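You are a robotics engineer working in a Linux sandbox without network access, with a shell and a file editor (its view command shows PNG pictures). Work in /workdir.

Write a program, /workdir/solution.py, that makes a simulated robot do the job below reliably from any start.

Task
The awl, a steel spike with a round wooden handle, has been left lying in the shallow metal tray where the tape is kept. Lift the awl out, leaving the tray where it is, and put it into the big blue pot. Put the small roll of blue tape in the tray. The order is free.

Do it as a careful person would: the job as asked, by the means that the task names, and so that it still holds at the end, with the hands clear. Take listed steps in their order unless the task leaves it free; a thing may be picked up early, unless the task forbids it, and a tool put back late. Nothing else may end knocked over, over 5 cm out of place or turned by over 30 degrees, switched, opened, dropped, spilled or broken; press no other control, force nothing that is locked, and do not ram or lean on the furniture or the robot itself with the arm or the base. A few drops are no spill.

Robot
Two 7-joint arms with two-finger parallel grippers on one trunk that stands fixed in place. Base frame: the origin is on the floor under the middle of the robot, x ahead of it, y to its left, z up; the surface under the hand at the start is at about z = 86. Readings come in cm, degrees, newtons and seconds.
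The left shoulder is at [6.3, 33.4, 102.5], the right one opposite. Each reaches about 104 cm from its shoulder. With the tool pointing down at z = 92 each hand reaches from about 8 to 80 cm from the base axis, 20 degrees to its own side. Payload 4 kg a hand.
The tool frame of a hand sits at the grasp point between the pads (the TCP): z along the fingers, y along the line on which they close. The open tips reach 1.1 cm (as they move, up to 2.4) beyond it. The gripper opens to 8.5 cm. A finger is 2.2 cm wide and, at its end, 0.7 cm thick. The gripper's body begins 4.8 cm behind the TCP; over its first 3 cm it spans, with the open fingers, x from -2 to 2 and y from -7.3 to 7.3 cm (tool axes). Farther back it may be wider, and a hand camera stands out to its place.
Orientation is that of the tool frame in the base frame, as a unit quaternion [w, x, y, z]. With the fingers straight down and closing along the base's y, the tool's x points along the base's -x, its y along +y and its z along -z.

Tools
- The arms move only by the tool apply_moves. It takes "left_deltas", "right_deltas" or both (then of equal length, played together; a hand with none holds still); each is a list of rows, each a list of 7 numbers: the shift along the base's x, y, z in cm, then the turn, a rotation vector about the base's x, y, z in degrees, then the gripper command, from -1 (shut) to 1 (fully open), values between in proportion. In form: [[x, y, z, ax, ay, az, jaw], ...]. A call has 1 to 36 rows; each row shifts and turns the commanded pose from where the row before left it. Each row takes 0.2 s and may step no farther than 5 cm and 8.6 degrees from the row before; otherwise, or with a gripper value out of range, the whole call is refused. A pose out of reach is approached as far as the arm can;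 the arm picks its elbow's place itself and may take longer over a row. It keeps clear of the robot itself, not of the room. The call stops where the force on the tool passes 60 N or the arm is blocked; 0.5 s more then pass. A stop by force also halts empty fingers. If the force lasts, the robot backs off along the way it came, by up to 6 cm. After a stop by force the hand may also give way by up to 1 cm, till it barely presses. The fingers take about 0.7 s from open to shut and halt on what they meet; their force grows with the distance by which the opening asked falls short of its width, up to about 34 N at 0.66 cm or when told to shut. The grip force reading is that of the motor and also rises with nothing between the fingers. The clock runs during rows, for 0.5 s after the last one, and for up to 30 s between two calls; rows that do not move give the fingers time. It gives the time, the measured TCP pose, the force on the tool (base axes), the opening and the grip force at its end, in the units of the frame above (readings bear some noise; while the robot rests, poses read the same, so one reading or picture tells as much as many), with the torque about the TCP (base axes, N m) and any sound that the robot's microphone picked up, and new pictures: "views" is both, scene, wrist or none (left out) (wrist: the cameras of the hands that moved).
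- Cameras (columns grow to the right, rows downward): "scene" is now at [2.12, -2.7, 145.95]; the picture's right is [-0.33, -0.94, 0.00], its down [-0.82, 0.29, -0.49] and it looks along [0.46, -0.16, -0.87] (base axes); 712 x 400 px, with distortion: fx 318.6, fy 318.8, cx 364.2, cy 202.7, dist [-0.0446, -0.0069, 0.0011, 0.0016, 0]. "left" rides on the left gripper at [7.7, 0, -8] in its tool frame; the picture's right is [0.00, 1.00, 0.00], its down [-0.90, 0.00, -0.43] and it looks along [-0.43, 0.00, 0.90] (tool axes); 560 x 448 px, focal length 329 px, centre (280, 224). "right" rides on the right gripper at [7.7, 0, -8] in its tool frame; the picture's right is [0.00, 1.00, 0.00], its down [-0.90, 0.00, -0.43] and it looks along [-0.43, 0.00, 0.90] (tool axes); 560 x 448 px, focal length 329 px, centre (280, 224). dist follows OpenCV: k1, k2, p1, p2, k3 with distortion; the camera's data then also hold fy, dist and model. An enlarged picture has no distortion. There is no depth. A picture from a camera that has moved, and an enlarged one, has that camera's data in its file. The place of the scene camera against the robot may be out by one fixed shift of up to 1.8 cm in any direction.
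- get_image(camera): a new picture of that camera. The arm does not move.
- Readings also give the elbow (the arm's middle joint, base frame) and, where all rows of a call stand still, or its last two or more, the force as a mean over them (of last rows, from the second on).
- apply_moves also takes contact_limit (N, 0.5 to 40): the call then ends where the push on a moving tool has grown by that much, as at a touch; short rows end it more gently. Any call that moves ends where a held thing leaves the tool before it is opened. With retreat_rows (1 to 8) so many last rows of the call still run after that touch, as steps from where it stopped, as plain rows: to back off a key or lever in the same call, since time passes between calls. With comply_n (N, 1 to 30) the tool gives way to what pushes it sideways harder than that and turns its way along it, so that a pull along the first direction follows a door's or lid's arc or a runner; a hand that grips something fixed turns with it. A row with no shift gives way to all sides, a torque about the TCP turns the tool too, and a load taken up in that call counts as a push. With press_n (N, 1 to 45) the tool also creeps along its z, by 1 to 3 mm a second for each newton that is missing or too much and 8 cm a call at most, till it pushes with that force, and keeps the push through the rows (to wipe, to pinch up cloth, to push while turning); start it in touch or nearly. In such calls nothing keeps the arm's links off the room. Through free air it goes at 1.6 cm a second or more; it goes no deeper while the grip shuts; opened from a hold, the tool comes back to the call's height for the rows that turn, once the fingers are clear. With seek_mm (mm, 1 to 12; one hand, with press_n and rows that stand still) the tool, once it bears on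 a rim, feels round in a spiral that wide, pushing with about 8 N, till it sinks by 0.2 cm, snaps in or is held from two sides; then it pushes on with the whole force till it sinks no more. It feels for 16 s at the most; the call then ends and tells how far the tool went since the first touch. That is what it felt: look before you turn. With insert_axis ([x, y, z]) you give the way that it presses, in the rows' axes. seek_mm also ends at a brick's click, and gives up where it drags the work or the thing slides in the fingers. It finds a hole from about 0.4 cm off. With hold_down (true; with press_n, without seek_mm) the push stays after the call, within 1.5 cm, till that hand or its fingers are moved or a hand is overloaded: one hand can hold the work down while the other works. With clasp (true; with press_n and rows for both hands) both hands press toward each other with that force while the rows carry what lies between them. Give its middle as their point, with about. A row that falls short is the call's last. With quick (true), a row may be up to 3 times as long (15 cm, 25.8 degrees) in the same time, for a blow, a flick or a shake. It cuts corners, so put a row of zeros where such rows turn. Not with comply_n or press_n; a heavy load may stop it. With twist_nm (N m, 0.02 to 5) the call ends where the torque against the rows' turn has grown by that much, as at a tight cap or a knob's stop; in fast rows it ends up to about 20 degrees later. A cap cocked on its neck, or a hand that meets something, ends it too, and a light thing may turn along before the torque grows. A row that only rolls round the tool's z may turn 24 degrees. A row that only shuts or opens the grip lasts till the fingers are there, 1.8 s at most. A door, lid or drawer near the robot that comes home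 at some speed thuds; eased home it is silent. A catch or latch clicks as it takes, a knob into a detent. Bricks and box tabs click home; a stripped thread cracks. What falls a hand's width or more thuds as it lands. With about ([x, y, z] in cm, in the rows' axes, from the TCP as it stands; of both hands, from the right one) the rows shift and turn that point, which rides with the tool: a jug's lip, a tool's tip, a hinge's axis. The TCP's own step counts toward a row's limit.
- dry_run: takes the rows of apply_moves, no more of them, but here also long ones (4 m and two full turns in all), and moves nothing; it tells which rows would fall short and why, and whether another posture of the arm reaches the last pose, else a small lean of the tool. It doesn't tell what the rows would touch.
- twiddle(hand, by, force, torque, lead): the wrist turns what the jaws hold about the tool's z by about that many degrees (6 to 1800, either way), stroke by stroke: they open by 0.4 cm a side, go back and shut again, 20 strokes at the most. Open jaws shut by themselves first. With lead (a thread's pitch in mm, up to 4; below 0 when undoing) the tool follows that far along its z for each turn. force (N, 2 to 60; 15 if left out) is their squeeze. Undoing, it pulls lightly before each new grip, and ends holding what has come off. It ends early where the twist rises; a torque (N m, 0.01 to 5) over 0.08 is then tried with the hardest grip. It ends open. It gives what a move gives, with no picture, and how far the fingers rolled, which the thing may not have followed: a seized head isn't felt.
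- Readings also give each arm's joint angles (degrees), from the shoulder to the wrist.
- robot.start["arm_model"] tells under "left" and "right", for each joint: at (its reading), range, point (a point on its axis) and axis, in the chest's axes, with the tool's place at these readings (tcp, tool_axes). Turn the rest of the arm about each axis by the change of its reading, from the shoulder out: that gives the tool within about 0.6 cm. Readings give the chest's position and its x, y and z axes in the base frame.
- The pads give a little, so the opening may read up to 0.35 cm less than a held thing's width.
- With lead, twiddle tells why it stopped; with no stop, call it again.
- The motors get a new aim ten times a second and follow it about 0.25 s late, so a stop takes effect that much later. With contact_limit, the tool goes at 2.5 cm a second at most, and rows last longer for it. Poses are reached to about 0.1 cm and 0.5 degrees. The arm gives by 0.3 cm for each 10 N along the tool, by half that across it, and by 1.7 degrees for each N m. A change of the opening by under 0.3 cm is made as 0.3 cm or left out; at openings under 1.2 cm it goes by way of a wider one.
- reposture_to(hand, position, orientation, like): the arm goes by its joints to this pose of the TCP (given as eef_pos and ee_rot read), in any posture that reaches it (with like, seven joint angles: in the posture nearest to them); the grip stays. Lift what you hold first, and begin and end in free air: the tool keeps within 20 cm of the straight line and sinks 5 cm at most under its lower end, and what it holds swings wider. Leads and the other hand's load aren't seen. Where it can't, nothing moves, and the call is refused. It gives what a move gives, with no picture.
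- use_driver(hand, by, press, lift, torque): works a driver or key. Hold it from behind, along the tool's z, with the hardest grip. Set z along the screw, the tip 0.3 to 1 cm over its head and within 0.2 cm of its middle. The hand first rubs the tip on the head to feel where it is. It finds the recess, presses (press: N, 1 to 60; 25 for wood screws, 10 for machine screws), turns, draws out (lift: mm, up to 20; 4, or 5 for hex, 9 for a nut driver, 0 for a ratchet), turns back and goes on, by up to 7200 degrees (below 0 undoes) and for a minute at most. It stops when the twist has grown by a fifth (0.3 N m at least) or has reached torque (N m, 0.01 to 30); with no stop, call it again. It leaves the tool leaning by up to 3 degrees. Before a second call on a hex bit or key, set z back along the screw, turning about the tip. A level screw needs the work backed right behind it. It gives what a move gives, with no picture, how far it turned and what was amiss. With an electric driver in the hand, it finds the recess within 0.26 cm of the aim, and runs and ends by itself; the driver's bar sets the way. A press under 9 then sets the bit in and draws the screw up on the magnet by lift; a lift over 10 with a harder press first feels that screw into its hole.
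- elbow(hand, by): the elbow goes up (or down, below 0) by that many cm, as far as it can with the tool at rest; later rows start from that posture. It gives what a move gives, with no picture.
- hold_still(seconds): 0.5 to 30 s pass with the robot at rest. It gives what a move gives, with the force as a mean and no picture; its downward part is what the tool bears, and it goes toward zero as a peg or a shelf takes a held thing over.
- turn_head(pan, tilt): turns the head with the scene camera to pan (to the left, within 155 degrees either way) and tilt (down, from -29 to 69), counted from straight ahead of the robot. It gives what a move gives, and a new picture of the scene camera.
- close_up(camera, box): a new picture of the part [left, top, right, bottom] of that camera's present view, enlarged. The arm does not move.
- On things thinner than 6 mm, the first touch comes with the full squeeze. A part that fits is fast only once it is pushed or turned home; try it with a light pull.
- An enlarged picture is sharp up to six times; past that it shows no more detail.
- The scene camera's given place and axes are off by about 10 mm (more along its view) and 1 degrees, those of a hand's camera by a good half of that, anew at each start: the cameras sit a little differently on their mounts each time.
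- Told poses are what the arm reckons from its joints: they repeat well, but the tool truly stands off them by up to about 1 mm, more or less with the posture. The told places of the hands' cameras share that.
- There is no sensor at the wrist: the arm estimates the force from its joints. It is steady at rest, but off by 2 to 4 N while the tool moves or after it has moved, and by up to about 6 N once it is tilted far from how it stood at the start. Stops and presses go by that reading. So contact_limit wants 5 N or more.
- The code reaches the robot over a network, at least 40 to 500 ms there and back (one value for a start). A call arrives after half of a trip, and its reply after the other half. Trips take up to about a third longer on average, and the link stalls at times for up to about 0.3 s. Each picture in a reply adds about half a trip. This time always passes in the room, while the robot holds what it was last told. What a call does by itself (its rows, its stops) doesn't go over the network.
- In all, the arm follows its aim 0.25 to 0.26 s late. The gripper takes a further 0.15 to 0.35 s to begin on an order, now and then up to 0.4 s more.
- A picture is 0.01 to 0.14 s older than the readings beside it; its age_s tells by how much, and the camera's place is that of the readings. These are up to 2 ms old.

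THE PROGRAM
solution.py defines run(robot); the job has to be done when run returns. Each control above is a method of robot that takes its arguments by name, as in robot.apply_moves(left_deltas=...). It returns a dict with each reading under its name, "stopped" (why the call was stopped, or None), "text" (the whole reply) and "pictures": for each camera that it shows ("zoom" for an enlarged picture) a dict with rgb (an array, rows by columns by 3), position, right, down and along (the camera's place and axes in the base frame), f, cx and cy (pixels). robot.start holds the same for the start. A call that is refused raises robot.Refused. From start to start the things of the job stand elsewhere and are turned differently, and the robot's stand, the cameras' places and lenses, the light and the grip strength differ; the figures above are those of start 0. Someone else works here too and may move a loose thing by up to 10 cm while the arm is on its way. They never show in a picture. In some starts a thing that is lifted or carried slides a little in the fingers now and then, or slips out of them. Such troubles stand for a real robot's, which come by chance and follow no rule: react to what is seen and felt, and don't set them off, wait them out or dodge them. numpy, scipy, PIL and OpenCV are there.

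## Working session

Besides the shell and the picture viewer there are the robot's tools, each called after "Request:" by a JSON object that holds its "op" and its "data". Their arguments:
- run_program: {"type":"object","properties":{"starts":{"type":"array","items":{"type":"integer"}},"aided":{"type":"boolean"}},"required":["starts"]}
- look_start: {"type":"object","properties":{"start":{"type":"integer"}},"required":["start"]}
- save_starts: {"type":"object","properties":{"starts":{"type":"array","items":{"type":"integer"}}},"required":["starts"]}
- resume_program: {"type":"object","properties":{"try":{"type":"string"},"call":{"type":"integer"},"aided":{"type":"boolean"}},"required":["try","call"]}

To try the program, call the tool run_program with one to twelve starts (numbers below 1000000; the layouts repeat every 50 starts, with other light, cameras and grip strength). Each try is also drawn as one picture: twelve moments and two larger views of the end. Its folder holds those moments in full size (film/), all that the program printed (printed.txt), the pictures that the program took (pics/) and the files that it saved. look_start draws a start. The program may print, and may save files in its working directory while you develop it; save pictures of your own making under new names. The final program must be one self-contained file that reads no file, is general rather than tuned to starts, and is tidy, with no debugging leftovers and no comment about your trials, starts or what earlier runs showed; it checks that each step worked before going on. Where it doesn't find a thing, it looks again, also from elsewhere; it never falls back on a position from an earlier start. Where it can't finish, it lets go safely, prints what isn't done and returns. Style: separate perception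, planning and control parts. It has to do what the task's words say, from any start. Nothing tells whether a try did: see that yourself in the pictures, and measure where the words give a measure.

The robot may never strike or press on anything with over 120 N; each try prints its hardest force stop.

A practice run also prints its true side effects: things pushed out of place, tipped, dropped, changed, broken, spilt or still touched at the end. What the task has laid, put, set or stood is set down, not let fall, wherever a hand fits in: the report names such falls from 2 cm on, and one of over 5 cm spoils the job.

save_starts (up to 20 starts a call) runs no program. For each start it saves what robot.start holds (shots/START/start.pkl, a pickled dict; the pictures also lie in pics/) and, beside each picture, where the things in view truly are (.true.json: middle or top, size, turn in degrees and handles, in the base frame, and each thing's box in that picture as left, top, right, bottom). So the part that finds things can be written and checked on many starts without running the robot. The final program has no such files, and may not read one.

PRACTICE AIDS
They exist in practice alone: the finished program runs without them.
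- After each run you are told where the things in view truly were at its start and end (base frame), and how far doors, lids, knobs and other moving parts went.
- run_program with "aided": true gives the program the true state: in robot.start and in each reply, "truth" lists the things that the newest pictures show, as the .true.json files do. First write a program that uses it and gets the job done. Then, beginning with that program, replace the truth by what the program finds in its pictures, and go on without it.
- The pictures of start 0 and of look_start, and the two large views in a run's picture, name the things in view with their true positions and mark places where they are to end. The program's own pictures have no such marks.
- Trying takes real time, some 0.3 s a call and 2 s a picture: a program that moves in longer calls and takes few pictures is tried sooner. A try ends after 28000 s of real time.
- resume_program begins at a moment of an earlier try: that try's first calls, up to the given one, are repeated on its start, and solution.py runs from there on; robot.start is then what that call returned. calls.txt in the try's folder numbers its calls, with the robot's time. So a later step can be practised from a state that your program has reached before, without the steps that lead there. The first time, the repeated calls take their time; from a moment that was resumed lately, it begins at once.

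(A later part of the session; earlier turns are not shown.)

```bash
cd /workdir && wc -l src/*.py && cat src/a_common.py src/b_perception.py
```

```text
  171 src/a_common.py
  486 src/b_perception.py
  244 src/c_planning.py
  168 src/d_control.py
  289 src/e_job.py
 1358 total
"""Lift the awl out of the tray, stand it in the blue pot, and lay the blue tape in the tray.

Parts: geometry and models, perception, planning, control, and the job itself.
Lengths are in cm and angles in degrees, in the robot's base frame unless said otherwise.
"""
from collections import namedtuple
from copy import copy
from functools import lru_cache
from itertools import combinations, product

import cv2
import numpy as np
from scipy.optimize import least_squares
from scipy.spatial import ConvexHull
from scipy.spatial.transform import Rotation

# ======================================================================================
# Geometry and models
# ======================================================================================

UP = np.array([0.0, 0.0, 1.0])
TOOL_DOWN = np.diag([-1.0, 1.0, -1.0])
NOMINAL_BENCH_Z = 86.0
WORKSPACE = ((10.0, 78.0), (-66.0, 66.0))

POT_RADIUS, POT_FOOT_RADIUS, POT_HEIGHT, POT_WALL, POT_FLOOR = 5.78, 5.08, 10.0, 0.35, 0.6
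TRAY_HALF, TRAY_CORNER, TRAY_HEIGHT, TRAY_WALL, TRAY_FLOOR = (6.0, 4.25), 1.45, 2.2, 0.3, 0.4
TAPE_RADIUS, TAPE_CORE_RADIUS, TAPE_HEIGHT = 3.1, 2.05, 1.9
# The awl's frame sits where its handle is gripped; x runs along the awl to the point.
AWL_POINT, AWL_FERRULE, AWL_BUTT, AWL_RADIUS = 10.8, 4.9, -2.6, 1.3
AWL_HANDLE = ((AWL_FERRULE, 0.68), (3.8, 0.68), (0.25, AWL_RADIUS), (-1.8, 1.19), (AWL_BUTT, 0.6))  # x, radius
FULL_OPENING = 8.5


def unit(v):
    return np.asarray(v, float) / np.linalg.norm(v)


def wrap(angle):
    return (angle + 180.0) % 360.0 - 180.0


def azimuth(v):
    return float(np.degrees(np.arctan2(v[1], v[0])))


def heading(angle):
    return np.array([np.cos(np.radians(angle)), np.sin(np.radians(angle)), 0.0])


def angle_between(a, b):
    return float(np.degrees(np.arctan2(np.linalg.norm(np.cross(a, b)), np.dot(a, b))))


def turn(rotation_vector):
    return Rotation.from_rotvec(rotation_vector, degrees=True).as_matrix()


def turn_vector(matrix):
    return Rotation.from_matrix(matrix).as_rotvec(degrees=True)


def swing(a, b):
    """The shortest rotation vector that takes direction a to direction b."""
    axis = np.cross(a, b)
    return axis / max(np.linalg.norm(axis), 1e-9) * angle_between(a, b)


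def flat_distance(a, b):
    return float(np.linalg.norm((a - b)[:2]))


class Pose(namedtuple("Pose", "p R")):
    """A place p and a rotation matrix R."""

    def apply(self, points):
        return np.asarray(points, float) @ self.R.T + self.p

    def local(self, points):
        return (np.asarray(points, float) - self.p) @ self.R

    def then(self, inner):
        return Pose(self.apply(inner.p), self.R @ inner.R)

    def inverse(self):
        return Pose(-self.p @ self.R, self.R.T)

    def shifted(self, shift):
        return Pose(self.p + shift, self.R)

    def is_near(self, other, distance, angle):
        return np.linalg.norm(self.p - other.p) < distance and np.linalg.norm(turn_vector(self.R @ other.R.T)) < angle


def upright(x, y, z, yaw=0.0):
    return Pose(np.array([x, y, z], float), turn(yaw * UP))


def awl_pose(grip_point, yaw, rise):
    """The awl with its point towards azimuth yaw and raised by the angle rise."""
    return Pose(np.asarray(grip_point, float), turn(yaw * UP) @ turn([0.0, -rise, 0.0]))


def pointing_down(point, yaw):
    """The tool with its fingers straight down; its camera lies on the side opposite to azimuth yaw."""
    return Pose(np.asarray(point, float), turn(yaw * UP) @ TOOL_DOWN)


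def lean_and_yaw(tool):
    """Split the tool's orientation into a yaw about the vertical and, after it, a lean (a rotation vector)."""
    lean = swing(-UP, tool.R[:, 2])
    return lean, azimuth(-(turn(-lean) @ tool.R)[:, 0])


def ring(radius, z, count=72):
    a = np.linspace(0.0, 2.0 * np.pi, count, endpoint=False)
    return np.column_stack([radius * np.cos(a), radius * np.sin(a), np.full(count, z)])


def tray_ring(grow=0.0):
    points = ring(TRAY_CORNER + grow, TRAY_HEIGHT - 0.1, 40) @ turn(4.5 * UP).T
    points[:, :2] += np.sign(points[:, :2]) * (np.array(TRAY_HALF) - TRAY_CORNER)
    return points


def densely(loop, spacing=0.3):
    """Points all along a closed polygon."""
    return np.vstack([np.linspace(a, b, int(np.linalg.norm(b - a) / spacing) + 1, endpoint=False)
                      for a, b in zip(loop, np.roll(loop, -1, axis=0))])


POT_POINTS = np.vstack([ring(POT_RADIUS, POT_HEIGHT), ring(POT_FOOT_RADIUS, 0.1)])
TAPE_POINTS = np.vstack([ring(TAPE_RADIUS, z * TAPE_HEIGHT) for z in (-0.5, 0.5)])
HANDLE_POINTS = np.vstack([ring(r, x, 36)[:, [2, 0, 1]] for x, r in AWL_HANDLE])
FERRULE_POINTS, WOOD_POINTS = HANDLE_POINTS[:72], HANDLE_POINTS[36:]
SPIKE_POINTS = np.outer(np.linspace(AWL_FERRULE + 0.4, AWL_POINT, 16), [1.0, 0.0, 0.0])
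SURFACES = {
    "pot": np.vstack([ring(r - inset, z) for r, z in np.linspace((POT_FOOT_RADIUS, 0.0), (POT_RADIUS, POT_HEIGHT), 9)
                      for inset in (0.0, POT_WALL)]),
    "tray": np.vstack([densely(tray_ring(grow)) * [1.0, 1.0, share]
                       for grow, share in ((0.0, 1.05), (-TRAY_WALL, 1.05), (0.0, 0.5), (-TRAY_WALL - 0.15, 0.5))]),
    "tape": np.vstack([TAPE_POINTS, TAPE_POINTS * [0.65, 0.65, 1.0]]),
    "awl": np.vstack([HANDLE_POINTS[::2], SPIKE_POINTS]),
}


def handle_radius(x):
    return float(np.interp(x, *zip(*AWL_HANDLE[::-1])))


def finger_reach(opening):
    """How far the finger tips stand out beyond the grasp point."""
    return float(np.interp(opening, [0.0, 2.6, 3.6, 6.2, 7.3, 8.5], [2.4, 2.3, 2.25, 1.8, 1.45, 1.05]))


@lru_cache(maxsize=64)
def hand_parts(opening):
    """The hand as ten convex solids in the tool frame, eight corners each; the first six are the fingers."""
    def solid(*ends):
        return np.array([(x, y, z) for z, xs, ys in ends for x in xs for y in ys])

    def block(zs, xs, ys):
        return solid((zs[0], xs, ys), (zs[1], xs, ys))

    w, tip = opening / 2.0, finger_reach(opening)
    finger = [block((tip, tip - 0.6), (-1.1, 1.1), (w, w + 0.7)),
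              block((tip - 0.6, tip - 4.2), (-1.1, 1.1), (w, w + 1.3)),
              solid((tip - 4.2, (-1.4, 1.4), (w, w + 3.0)), (-7.8, (-2.0, 2.0), (0.6, 6.3 + 0.24 * w)))]
    body = [block((-4.7, -8.0), (-2.0, 2.0), (-4.4, 4.4)), block((-8.0, -34.0), (-5.5, 3.8), (-3.9, 3.9)),
            block((-8.0, -12.5), (3.8, 9.8), (-1.5, 1.5)), block((-12.5, -18.0), (3.8, 8.0), (-4.7, 4.7))]
    return np.array(finger + [part * [1.0, -1.0, 1.0] for part in finger] + body)


# ======================================================================================
# Perception
# ======================================================================================

MAP_SCALE = 5.0  # pixels per cm in top-down maps
Contour = namedtuple("Contour", "points normals image contrast is_line")
Edges = namedtuple("Edges", "view contour search pixels found seen")
Fit = namedtuple("Fit", "pose support seen")  # seen: the share of the outline in view; support: of that, on edges


class Camera:
    """What has been learnt of one camera: the error of its mount and the bench's colour in it."""

    def __init__(self, doubt):
        self.spread = doubt * np.array([0.4, 0.4, 0.5, 0.7, 0.7, 0.7])
        self.mount = np.zeros(6)
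        self.bench_colour = None


class View:
    """One picture with its geometry and its colour maps; screens are the robot's parts that block the view."""

    def __init__(self, picture, camera, bench_z, screens):
        self.camera = camera
        axes = np.column_stack([picture["right"], picture["down"], picture["along"]])
        self.told = Pose(np.array(picture["position"], float), Rotation.from_matrix(axes).as_matrix())
        self.focal = np.array([picture["f"], picture.get("fy", picture["f"])])
        self.centre = np.array([picture["cx"], picture["cy"]]) - 0.5
        self.distortion = np.array(picture.get("dist", np.zeros(5)), float)
        self.rgb = cv2.GaussianBlur(np.asarray(picture["rgb"], np.float32), (0, 0), 0.7)
        self.frame = np.pad(np.ones(np.subtract(self.rgb.shape[:2], 6), np.float32), 3)
        self.clear = self.frame.copy()
        for corners in screens:
            self.hide(corners)
        if camera.bench_colour is None:
            grid = TopView(WORKSPACE, bench_z)
            colours = grid.read(self, self.rgb)[grid.read(self, self.clear) > 0.99]
            warmth = colours[:, 0] - colours[:, 2]
            camera.bench_colour = np.median(colours[warmth >= np.percentile(warmth, 60)], axis=0)
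        red, green, blue = np.moveaxis(self.rgb / camera.bench_colour.astype(np.float32), 2, 0)
        self.blueness = np.log((blue + 0.06) / (red + 0.06))  # 0 on the bench, 0.5 on steel, 1.4 on blue
        self.blue = (self.blueness > 0.9) & (green > 1.2 * red)
        self.steeliness = np.where(self.blue, np.float32(0.3), np.clip(self.blueness, -0.1, 0.8))
        self.greyness = -np.abs(self.blueness - 0.55)
        self.lightness = np.log((red + green + blue) / 3.0 + 0.1)
        self.slopes = np.hypot(*np.gradient(cv2.GaussianBlur(self.lightness, (0, 0), 1.5)))
        self.woodiness = np.minimum(1.2 * red - 0.7 * blue - 0.5, 0.55) - np.minimum(self.blueness, 0.9)

    @property
    def eye(self):
        return self.told.then(Pose(self.camera.mount[:3], turn(self.camera.mount[3:])))

    def project(self, points):
        local = self.eye.local(points)
        xy = np.clip(local[..., :2] / np.maximum(local[..., 2:], 1e-3), -1.8, 1.8)
        if self.distortion.any():
            k1, k2, p1, p2, k3 = self.distortion
            x, y, r2 = xy[..., 0], xy[..., 1], np.minimum((xy ** 2).sum(-1), 2.5)
            xy = xy * (1 + r2 * (k1 + r2 * (k2 + r2 * k3)))[..., None] + np.stack(
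                [2 * p1 * x * y + p2 * (r2 + 2 * x * x), p1 * (r2 + 2 * y * y) + 2 * p2 * x * y], -1)
        return xy * self.focal + self.centre

    def at_height(self, pixels, z):
        """Where the rays of these pixels meet the level z."""
        xy = (np.asarray(pixels, float).reshape(-1, 2) - self.centre) / self.focal
        if self.distortion.any():
            xy = cv2.undistortPoints(xy[:, None], np.eye(3), self.distortion)[:, 0]
        eye = self.eye
        rays = np.column_stack([xy, np.ones(len(xy))]) @ eye.R.T
        return eye.p + rays * ((z - eye.p[2]) / np.minimum(rays[:, 2:], -1e-3))

    def region(self, points, margin=0):
        """The mask of the pixels that a convex thing covers."""
        mask = np.zeros(self.clear.shape, np.uint8)
        hull = cv2.convexHull(np.round(self.project(points)).astype(np.int32))
        cv2.fillConvexPoly(mask, hull, 1)
        if margin:
            cv2.polylines(mask, [hull], True, 1, 2 * margin)
        return mask > 0

    def hide(self, points):
        """Mark what lies behind a convex thing as not to be seen."""
        self.clear[self.region(points, 4)] = 0.0

    def unscreened(self):
        """This view with nothing hidden, for a thing that lies in front of the screens."""
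        view = copy(self)
        view.clear = self.frame
        return view

    def faces(self, point):
        x, y, depth = self.eye.local(point)
        return depth > 4.0 and bool(np.all(np.abs([x, y]) < depth * self.centre / self.focal + 4.0))

    def scale_at(self, point):
        return self.focal[0] / np.linalg.norm(point - self.eye.p)


def sample(image, pixels):
    return cv2.remap(image, pixels.astype(np.float32), None, cv2.INTER_LINEAR)


class TopView:
    """A level grid over the bench; rows run along x and columns along y."""

    def __init__(self, bounds, z):
        xs, ys = (np.arange(low, high, 1.0 / MAP_SCALE) for low, high in bounds)
        self.points = np.stack([*np.meshgrid(xs, ys, indexing="ij"), np.full((len(xs), len(ys)), z)], -1)

    def read(self, view, image):
        blur = 0.4 * view.scale_at(np.array([*view.eye.p[:2], self.points[0, 0, 2]])) / MAP_SCALE
        return sample(cv2.GaussianBlur(image, (0, 0), blur), view.project(self.points))


def around(point, reach):
    return (point[0] - reach, point[0] + reach), (point[1] - reach, point[1] + reach)


def in_workspace(point):
    return all(low <= value <= high for value, (low, high) in zip(point, WORKSPACE))


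# ---- Calibration of the hand cameras on the grain of the bench ------------------------

def bench_matches(views, bench_z, search):
    """Pixels that show the same spot of bare bench in two views, for each pair of views."""
    grid, half, step = TopView(WORKSPACE, bench_z), 11, 10
    reach = int(search * MAP_SCALE)
    maps = []
    for view in views:
        grey = np.log(grid.read(view, view.rgb.sum(2)) + 20.0)
        bare = grid.read(view, view.clear * (view.blueness < 0.45)) > 0.9
        usable = cv2.erode(bare.astype(np.uint8), np.ones((2 * half + 5,) * 2, np.uint8)) > 0
        maps.append((cv2.GaussianBlur(grey, (0, 0), 0.8) - cv2.GaussianBlur(grey, (0, 0), 4.0), usable))
    matches, edge = [], half + reach
    for i, j in combinations(range(len(views)), 2):
        (first, usable_first), (second, usable_second) = maps[i], maps[j]
        here, there = [], []
        for r, c in np.argwhere((usable_first & usable_second)[edge:-edge:step, edge:-edge:step]) * step + edge:
            score = cv2.matchTemplate(second[r - edge:r + edge + 1, c - edge:c + edge + 1],
                                      first[r - half:r + half + 1, c - half:c + half + 1], cv2.TM_CCOEFF_NORMED)
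            a, b = np.unravel_index(score.argmax(), score.shape)
            if score[a, b] > 0.65 and 0 < min(a, b) and max(a, b) < 2 * reach:
                shift = [a - reach + peak_offset(*score[a - 1:a + 2, b]), b - reach + peak_offset(*score[a, b - 1:b + 2])]
                here.append(grid.points[r, c])
                there.append(grid.points[r, c] + np.array([*shift, 0.0]) / MAP_SCALE)
        if here:
            matches.append((views[i], views[i].project(here), views[j], views[j].project(there)))
    return matches


def peak_offset(before, top, after):
    return np.clip(0.5 * (before - after) / np.minimum(before - 2.0 * top + after, -1e-6), -0.5, 0.5)


def calibrate(views):
    """Correct the cameras' mounts so that their views of the bench agree.

    Gives the bench's height and, for each camera, how many spots agree with another view.
    """
    cameras = list(dict.fromkeys(view.camera for view in views))
    spread = np.concatenate([camera.spread for camera in cameras] + [[0.15]])
    values = np.zeros(len(spread))

    def gaps(values):
        for k, camera in enumerate(cameras):
            camera.mount = values[6 * k:6 * k + 6].copy()
        z = NOMINAL_BENCH_Z + values[-1]
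        return [(a.at_height(pa, z) - b.at_height(pb, z))[:, :2] for a, pa, b, pb in matches]

    for search, tolerance in ((5.0, 0.5), (1.0, 0.1)):
        matches = bench_matches(views, NOMINAL_BENCH_Z + values[-1], search)
        values = least_squares(lambda v: np.concatenate([gap.ravel() / tolerance for gap in gaps(v)] + [v / spread]),
< truncated lines 354-380 >
... a contour that these convex pieces of the same thing leave in view."""
    hulls = [cv2.convexHull(view.project(pose.apply(piece)).astype(np.float32)) for piece in pieces]
    keep = [all(cv2.pointPolygonTest(hull, pixel, False) < 0 for hull in hulls)
            for pixel in view.project(pose.apply(contour.points)).tolist()]
    return contour._replace(points=contour.points[keep], normals=contour.normals[keep])


def find_edges(view, pose, contour, reach):
    """Search across a contour for the fall in its image or, if it is a line, for the ridge."""
    pixels = view.project(pose.apply(contour.points))
    scale = min(view.scale_at(pose.p), 60.0)
    search, gap = max(3, round(reach * scale)), 2 + int((0.12 if contour.is_line else 0.05) * scale)
    offsets = np.arange(-search - gap - 1, search + gap + 2)
    tracks = pixels[:, None] + offsets[:, None] * contour.normals[:, None]
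    values, clear = sample(contour.image, tracks), sample(view.clear, tracks) > 0.99
    inner, middle, outer = values[:, :-2 * gap], values[:, gap:-gap], values[:, 2 * gap:]
    strength = middle - np.maximum(inner, outer) if contour.is_line else inner - outer
    clear = clear[:, :-2 * gap] & clear[:, 2 * gap:]
    offsets = offsets[gap:-gap]
    peaks = (strength[:, 1:-1] >= strength[:, :-2]) & (strength[:, 1:-1] >= strength[:, 2:]) & clear[:, 1:-1]
    merit = peaks * np.minimum(strength[:, 1:-1], 4.0 * contour.contrast) / (1.0 + (offsets[1:-1] / search) ** 2)
    rows, best = np.arange(len(pixels)), merit.argmax(1) + 1
    shift = offsets[best] + peak_offset(*(strength[rows, best + k] for k in (-1, 0, 1)))
    found = (merit.max(1) > 0) & (strength[rows, best] > contour.contrast)
    return Edges(view, contour, search, pixels + shift[:, None] * contour.normals, found, clear[:, search + 1])


def fit_outline(views, contours_of, place, spread, reach):
    """Refine the pose place(0) until its contours lie on edges in all the views that show it.

    spread is how far each of place's arguments is expected to go, reach how far off (cm) the edges may be.
    """
    spread = np.array(spread, float)
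    values = np.zeros(len(spread))
    views = [view for view in views if view.faces(place(values).p)]
    if not views:
        return Fit(place(values), 0.0, 0.0)

    def misses(values):
        pose = place(values)
        return np.concatenate([((e.view.project(pose.apply(e.contour.points)) - e.pixels) * e.contour.normals).sum(1)
                               for e in edges])

    def per_point(value_of):
        return np.concatenate([np.broadcast_to(value_of(e), len(e.pixels)) for e in edges])

    for share in (1.0, 0.7, 0.45, 0.25, 0.12, 0.0):
        pose = place(values)
        edges = [find_edges(view, pose, contour, share * reach) for view in views for contour in contours_of(view, pose)]
        found, search = per_point(lambda e: e.found), per_point(lambda e: e.search)
        for _ in range(3):
            miss = misses(values)
            slopes = np.column_stack([(misses(values + step) - miss) / 0.01 for step in 0.01 * np.diag(spread)])
            weight = 0.25 * found / (1.0 + (miss / (0.3 * search)) ** 2)
            values = values - spread * np.linalg.solve(slopes.T @ (weight[:, None] * slopes) + np.eye(len(spread)),
                                                       slopes.T @ (weight * miss) + values / spread)
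    seen = per_point(lambda e: e.seen)
    agree = found & seen & (np.abs(misses(values)) < per_point(lambda e: 1.2 + 0.06 * e.view.scale_at(pose.p)))
    best_seen = max(seen[per_point(lambda e: e.view is view)].mean() for view in views)
    return Fit(place(values), agree.sum() / max(seen.sum(), 1), best_seen)


def best_fit(fits, support, seen):
    fits = [fit for fit in fits if fit.support >= support and fit.seen >= seen and in_workspace(fit.pose.p)]
    return max(fits, key=lambda fit: fit.support * fit.seen ** 0.25, default=None)


def box(x0, x1, y0, y1):
    return np.array([(x0, y0), (x1, y0), (x1, y1), (x0, y1)])


def sweep(grid, layers, yaws, count):
    """The best few (point, yaw, score) for a pattern on a top view.

    Each layer is (map, plus, minus, full): the map's mean over the polygon plus should exceed that over
    the rest of the polygon minus by full. The layers' scores are multiplied.
    """
    size = int(12.0 * MAP_SCALE)

    def cover(polygon, yaw):
        corners = (np.array(polygon) @ turn(yaw * UP)[:2, :2].T)[:, ::-1] * MAP_SCALE + size
        kernel = np.zeros((2 * size + 1,) * 2, np.uint8)
        return cv2.fillPoly(kernel, [np.round(corners * 16).astype(np.int32)], 1, shift=4) > 0

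    scores = np.ones((len(yaws), *grid.points.shape[:2]), np.float32)
    for (k, yaw), (image, plus, minus, full) in product(enumerate(yaws), layers):
        inside = cover(plus, yaw)
        outside = cover(minus, yaw) & ~inside
        kernel = (inside / inside.sum() - outside / outside.sum()).astype(np.float32)
        scores[k] *= np.maximum(cv2.filter2D(image, -1, kernel) / full, 0.02)
    top, hits = scores.max(0), []
    for _ in range(count):
        r, c = np.unravel_index(top.argmax(), top.shape)
        hits.append((grid.points[r, c], yaws[scores[:, r, c].argmax()], float(top[r, c])))
        top[np.linalg.norm(grid.points - grid.points[r, c], axis=2) < 2.5] = 0.0
    return hits


# ---- The four things ---------------------------------------------------------------------

def blue_patches(views, height, least_area, most_area):
    """The middles of the blue patches whose size (cm^2) suits a thing at this height."""
    middles = []
    for view in views:
        mask = cv2.morphologyEx((view.blue & (view.clear > 0)).astype(np.uint8), cv2.MORPH_OPEN, np.ones((2, 2)))
        for border in cv2.findContours(mask, cv2.RETR_EXTERNAL, cv2.CHAIN_APPROX_SIMPLE)[0]:
            moments = cv2.moments(cv2.convexHull(border))
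            if moments["m00"] > 30:
                middle = view.at_height(np.array([moments["m10"], moments["m01"]]) / moments["m00"], height)[0]
                if in_workspace(middle) and least_area < moments["m00"] / view.scale_at(middle) ** 2 < most_area:
                    middles.append((view, middle))
    return middles


def is_blue(views, points, share):
    masks = [(view, view.region(points) & (view.clear > 0)) for view in views if view.faces(points.mean(0))]
    return sum(view.blue[mask].sum() for view, mask in masks) > share * sum(mask.sum() for _, mask in masks)


def pot_contours(view, pose):
    return [Contour(*outline(view, pose, POT_POINTS, 120), view.blueness, 0.25, False)]


def find_pot(views, bench_z, expected):
    guesses = [middle for _, middle in blue_patches(views, bench_z + 0.6 * POT_HEIGHT, 25.0, 600.0)]
    fits = [fit_outline(views, pot_contours, lambda v: upright(*(guess[:2] + v), bench_z), (3.0, 3.0), 3.0)
            for guess in guesses + ([expected.p] if expected else [])]
    return best_fit([fit for fit in fits if is_blue(views, fit.pose.apply(POT_POINTS), 0.5)], 0.6, 0.25)


def wood_in_pot(view, pot):
    """The area (cm^2) of wood that shows in the pot's mouth."""
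    mouth = pot.apply(ring(POT_RADIUS - 0.6, POT_HEIGHT))
    if not view.faces(mouth.mean(0)):
        return 0.0
    wood = view.region(mouth) & (view.clear > 0) & (view.blueness < 0.35)
    return wood.sum() / view.scale_at(mouth.mean(0)) ** 2


def tape_contours(view, pose):
    facing = 1.0 if pose.local(view.eye.p)[2] > 0 else -1.0
    core = ring(TAPE_CORE_RADIUS, facing * TAPE_HEIGHT / 2.0)
    return [Contour(*outline(view, pose, TAPE_POINTS), view.blueness, 0.3, False),
            Contour(*outline(view, pose, core, 50), -view.blueness, 0.3, False)]


def refit_tape(views, pose, spread, reach):
    """The tape's pose near the given one; spread is three shifts and two tilts in its own frame."""
    fit = fit_outline(views, tape_contours, lambda v: pose.then(Pose(v[:3], turn([v[3], v[4], 0.0]))), spread, reach)
    return fit if is_blue(views, fit.pose.apply(TAPE_POINTS), 0.15) else fit._replace(support=0.0)


def find_tape(views, bench_z, expected):
    """The tape lying flat or, failing that, leaning on something or standing on its edge."""
    patches = blue_patches(views, bench_z + TAPE_HEIGHT / 2.0, 8.0, 110.0)
    guesses = [upright(*middle) for _, middle in patches] + ([expected] if expected else [])
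    fits = [refit_tape(views, guess, (2.0, 2.0, 0.4, 4.0, 4.0), 1.5) for guess in guesses]
    if not best_fit(fits, 0.8, 0.45):
        for (view, middle), tilt, side in product(patches, (30.0, 85.0), range(0, 360, 60)):
            centre = view.at_height(view.project(middle), bench_z + 1.0 + 2.2 * np.sin(np.radians(tilt)))[0]
            fits.append(refit_tape(views, Pose(centre, turn(tilt * heading(side))), (2, 2, 1, 15, 15), 1.2))
    return best_fit(fits, 0.7, 0.45)


def tray_contours(view, pose):
    """The rim as a light line, and as the border of the steel where it hides the outer wall."""
    points, normals = outline(view, pose, tray_ring(), 100)
    wall = ((view.project(pose.apply(points * [0.96, 0.95, 0.0])) - view.project(pose.apply(points))) * normals).sum(1)
    bare = wall <= max(2.0, wall.min())
    return [Contour(points[bare], normals[bare], view.steeliness, 0.1, False),
            Contour(*outline(view, pose, tray_ring(-0.12), 70), view.lightness, 0.06, True)]


def tray_candidates(view, bench_z, bounds):
    grid = TopView(bounds, bench_z + TRAY_HEIGHT)
    steel = grid.read(view, np.minimum(view.steeliness, 0.45) * view.clear)
    a, b = TRAY_HALF
    sides = [(box(1 - a, a - 1, b - 0.6, b), box(1 - a, a - 1, b + 0.8, b + 1.6)),
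             (box(a - 0.6, a, 1 - b, b - 1), box(a + 0.8, a + 1.6, 1 - b, b - 1))]
    layers = [(steel, sign * inner, sign * outer, 0.3) for inner, outer in sides for sign in (1, -1)]
    hits = sweep(grid, layers, np.arange(0.0, 180.0, 7.5), 3)
    return [upright(*point[:2], bench_z, yaw) for point, yaw, score in hits if score > 0.02]


def find_tray(views, bench_z, expected):
    def refit(pose):
        return fit_outline(views, tray_contours, lambda v: pose.then(upright(v[0], v[1], 0.0, v[2])), (1, 1, 5), 0.5)

    near = expected and best_fit([refit(expected)], 0.62, 0.4)
    bounds = around(expected.p, 22.0) if expected else WORKSPACE
    return near or best_fit([refit(pose) for view in views for pose in tray_candidates(view, bench_z, bounds)], 0.55, 0.5)


def awl_contours(view, pose):
    along = np.diff(view.project(pose.apply(SPIKE_POINTS[[0, -1]])), axis=0)[0] + 1e-6
    across = np.tile(unit([along[1], -along[0]]), (len(SPIKE_POINTS), 1))
    spike = Contour(SPIKE_POINTS, across, view.greyness, 0.06, True)
    wood = Contour(*outline(view, pose, WOOD_POINTS, 64), view.woodiness, 0.15, False)
    ferrule = Contour(*outline(view, pose, FERRULE_POINTS, 20), view.woodiness, 0.15, False)
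    contours = [uncovered(view, pose, wood, FERRULE_POINTS), uncovered(view, pose, ferrule, WOOD_POINTS),
                uncovered(view, pose, spike, FERRULE_POINTS, WOOD_POINTS)]
    return [contour for contour in contours if len(contour.points)]


def refit_awl(views, pose, spread, reach):
    """The awl's pose near the given one; spread is three shifts in its own frame, then yaw and rise."""
    return fit_outline(views, awl_contours, lambda v: pose.then(awl_pose(v[:3], v[3], v[4])), spread, reach)


def awl_candidates(view, bench_z, bounds):
    """Places that look like a wooden handle with a steel spike."""
    grid = TopView(bounds, bench_z + AWL_RADIUS + 0.3)
    handle = [(x, r) for x, r in AWL_HANDLE] + [(x, -r) for x, r in AWL_HANDLE[::-1]]
    wood = grid.read(view, np.clip(view.woodiness, -0.3, 0.8) * view.clear)
    steel = grid.read(view, np.clip(view.blueness, -0.2, 0.7) * view.clear)
    ridge = cv2.dilate(cv2.morphologyEx(steel, cv2.MORPH_TOPHAT, np.ones((5, 5))), np.ones((3, 3)))
    spike = (AWL_FERRULE + 1.0, AWL_POINT - 0.5)
    layers = [(wood, handle, box(AWL_BUTT - 1.0, AWL_FERRULE + 1.5, -2.0, 2.0), 0.5),
              (ridge, box(*spike, -0.25, 0.25), box(*spike, -1.4, 1.4), 0.1)]
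    hits = sweep(grid, layers, np.arange(0.0, 360.0, 6.0), 3)
    return [awl_pose(point, yaw, 2.0) for point, yaw, score in hits if score > 0.15]


def find_awl(views, bench_z, expected):
    """The awl lying in the tray or on the bench."""
    def refit(pose):
        return refit_awl(views, pose, (1.0, 1.0, 0.4, 6.0, 8.0), 0.6)

    near = expected and best_fit([refit(expected)], 0.75, 0.6)
    return near or best_fit([refit(pose) for view in views for pose in awl_candidates(view, bench_z, WORKSPACE)], 0.7, 0.6)


def roughness(views, points):
    """How strong the edges are at these points of the bench: low where it is bare."""
    values = [0.0]
    for view in views:
        if view.faces(points.mean(0)):
            scale, pixels = view.scale_at(points.mean(0)), view.project(points)[None]
            seen = sample(view.clear, pixels) > 0.99
            slopes = sample(view.slopes, pixels) * scale
            values.append(float(np.mean(slopes * seen)))
    return max(values)


def find_in_hand(head_view, hand_view, name, expected):
    """The pose of a held thing, which may have slid or pivoted between the pads."""
    def refit(slide, pivot):
        guess = expected.then(Pose(np.array([slide, 0.0, 0.0]), turn([0.0, pivot, 0.0])))
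        if name == "awl":
            return refit_awl([head_view, hand_view.unscreened()], guess, (0.6, 0.15, 0.3, 1.5, 8.0), 0.6)
        return refit_tape([head_view, hand_view], guess, (1.0, 0.15, 0.6, 2.0, 10.0), 0.8)

    return best_fit([refit(0.0, 0.0)], 0.85, 0.4) or best_fit(
        [refit(*start) for start in product((0.0, 1.0), (0.0, 10.0, -10.0, 20.0, -20.0, 30.0, -35.0, 42.0, 55.0))], 0.65, 0.4)


class World:
    """Where the things of the job were last seen."""

    FINDERS = {"pot": find_pot, "tray": find_tray, "tape": find_tape, "awl": find_awl}

    def __init__(self, bench_z):
        self.bench_z = bench_z
        self.poses = dict.fromkeys(self.FINDERS)

    def observe(self, name, views):
        fit = self.FINDERS[name](views, self.bench_z, self.poses[name])
        if fit:
            self.poses[name] = fit.pose
        return fit is not None

    def sees_awl_in_pot(self, views):
        return self.observe("pot", views) and max(wood_in_pot(view, self.poses["pot"]) for view in views) > 2.0

    def over_tray(self, points, grow=0.0):
        return np.all(np.abs(self.poses["tray"].local(points)[..., :2]) < np.array(TRAY_HALF) + grow, axis=-1)

    def sees_tape_in_tray(self, views):
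        self.observe("tray", views)
        if not self.observe("tape", views):
            return False
        tape = self.poses["tape"]
        flat = abs(tape.R[2, 2]) > np.cos(np.radians(10.0))
        return bool(flat and self.over_tray(tape.p, 0.3 - TAPE_RADIUS)
                    and tape.p[2] < self.bench_z + TRAY_FLOOR + TAPE_HEIGHT / 2.0 + 0.7)
```

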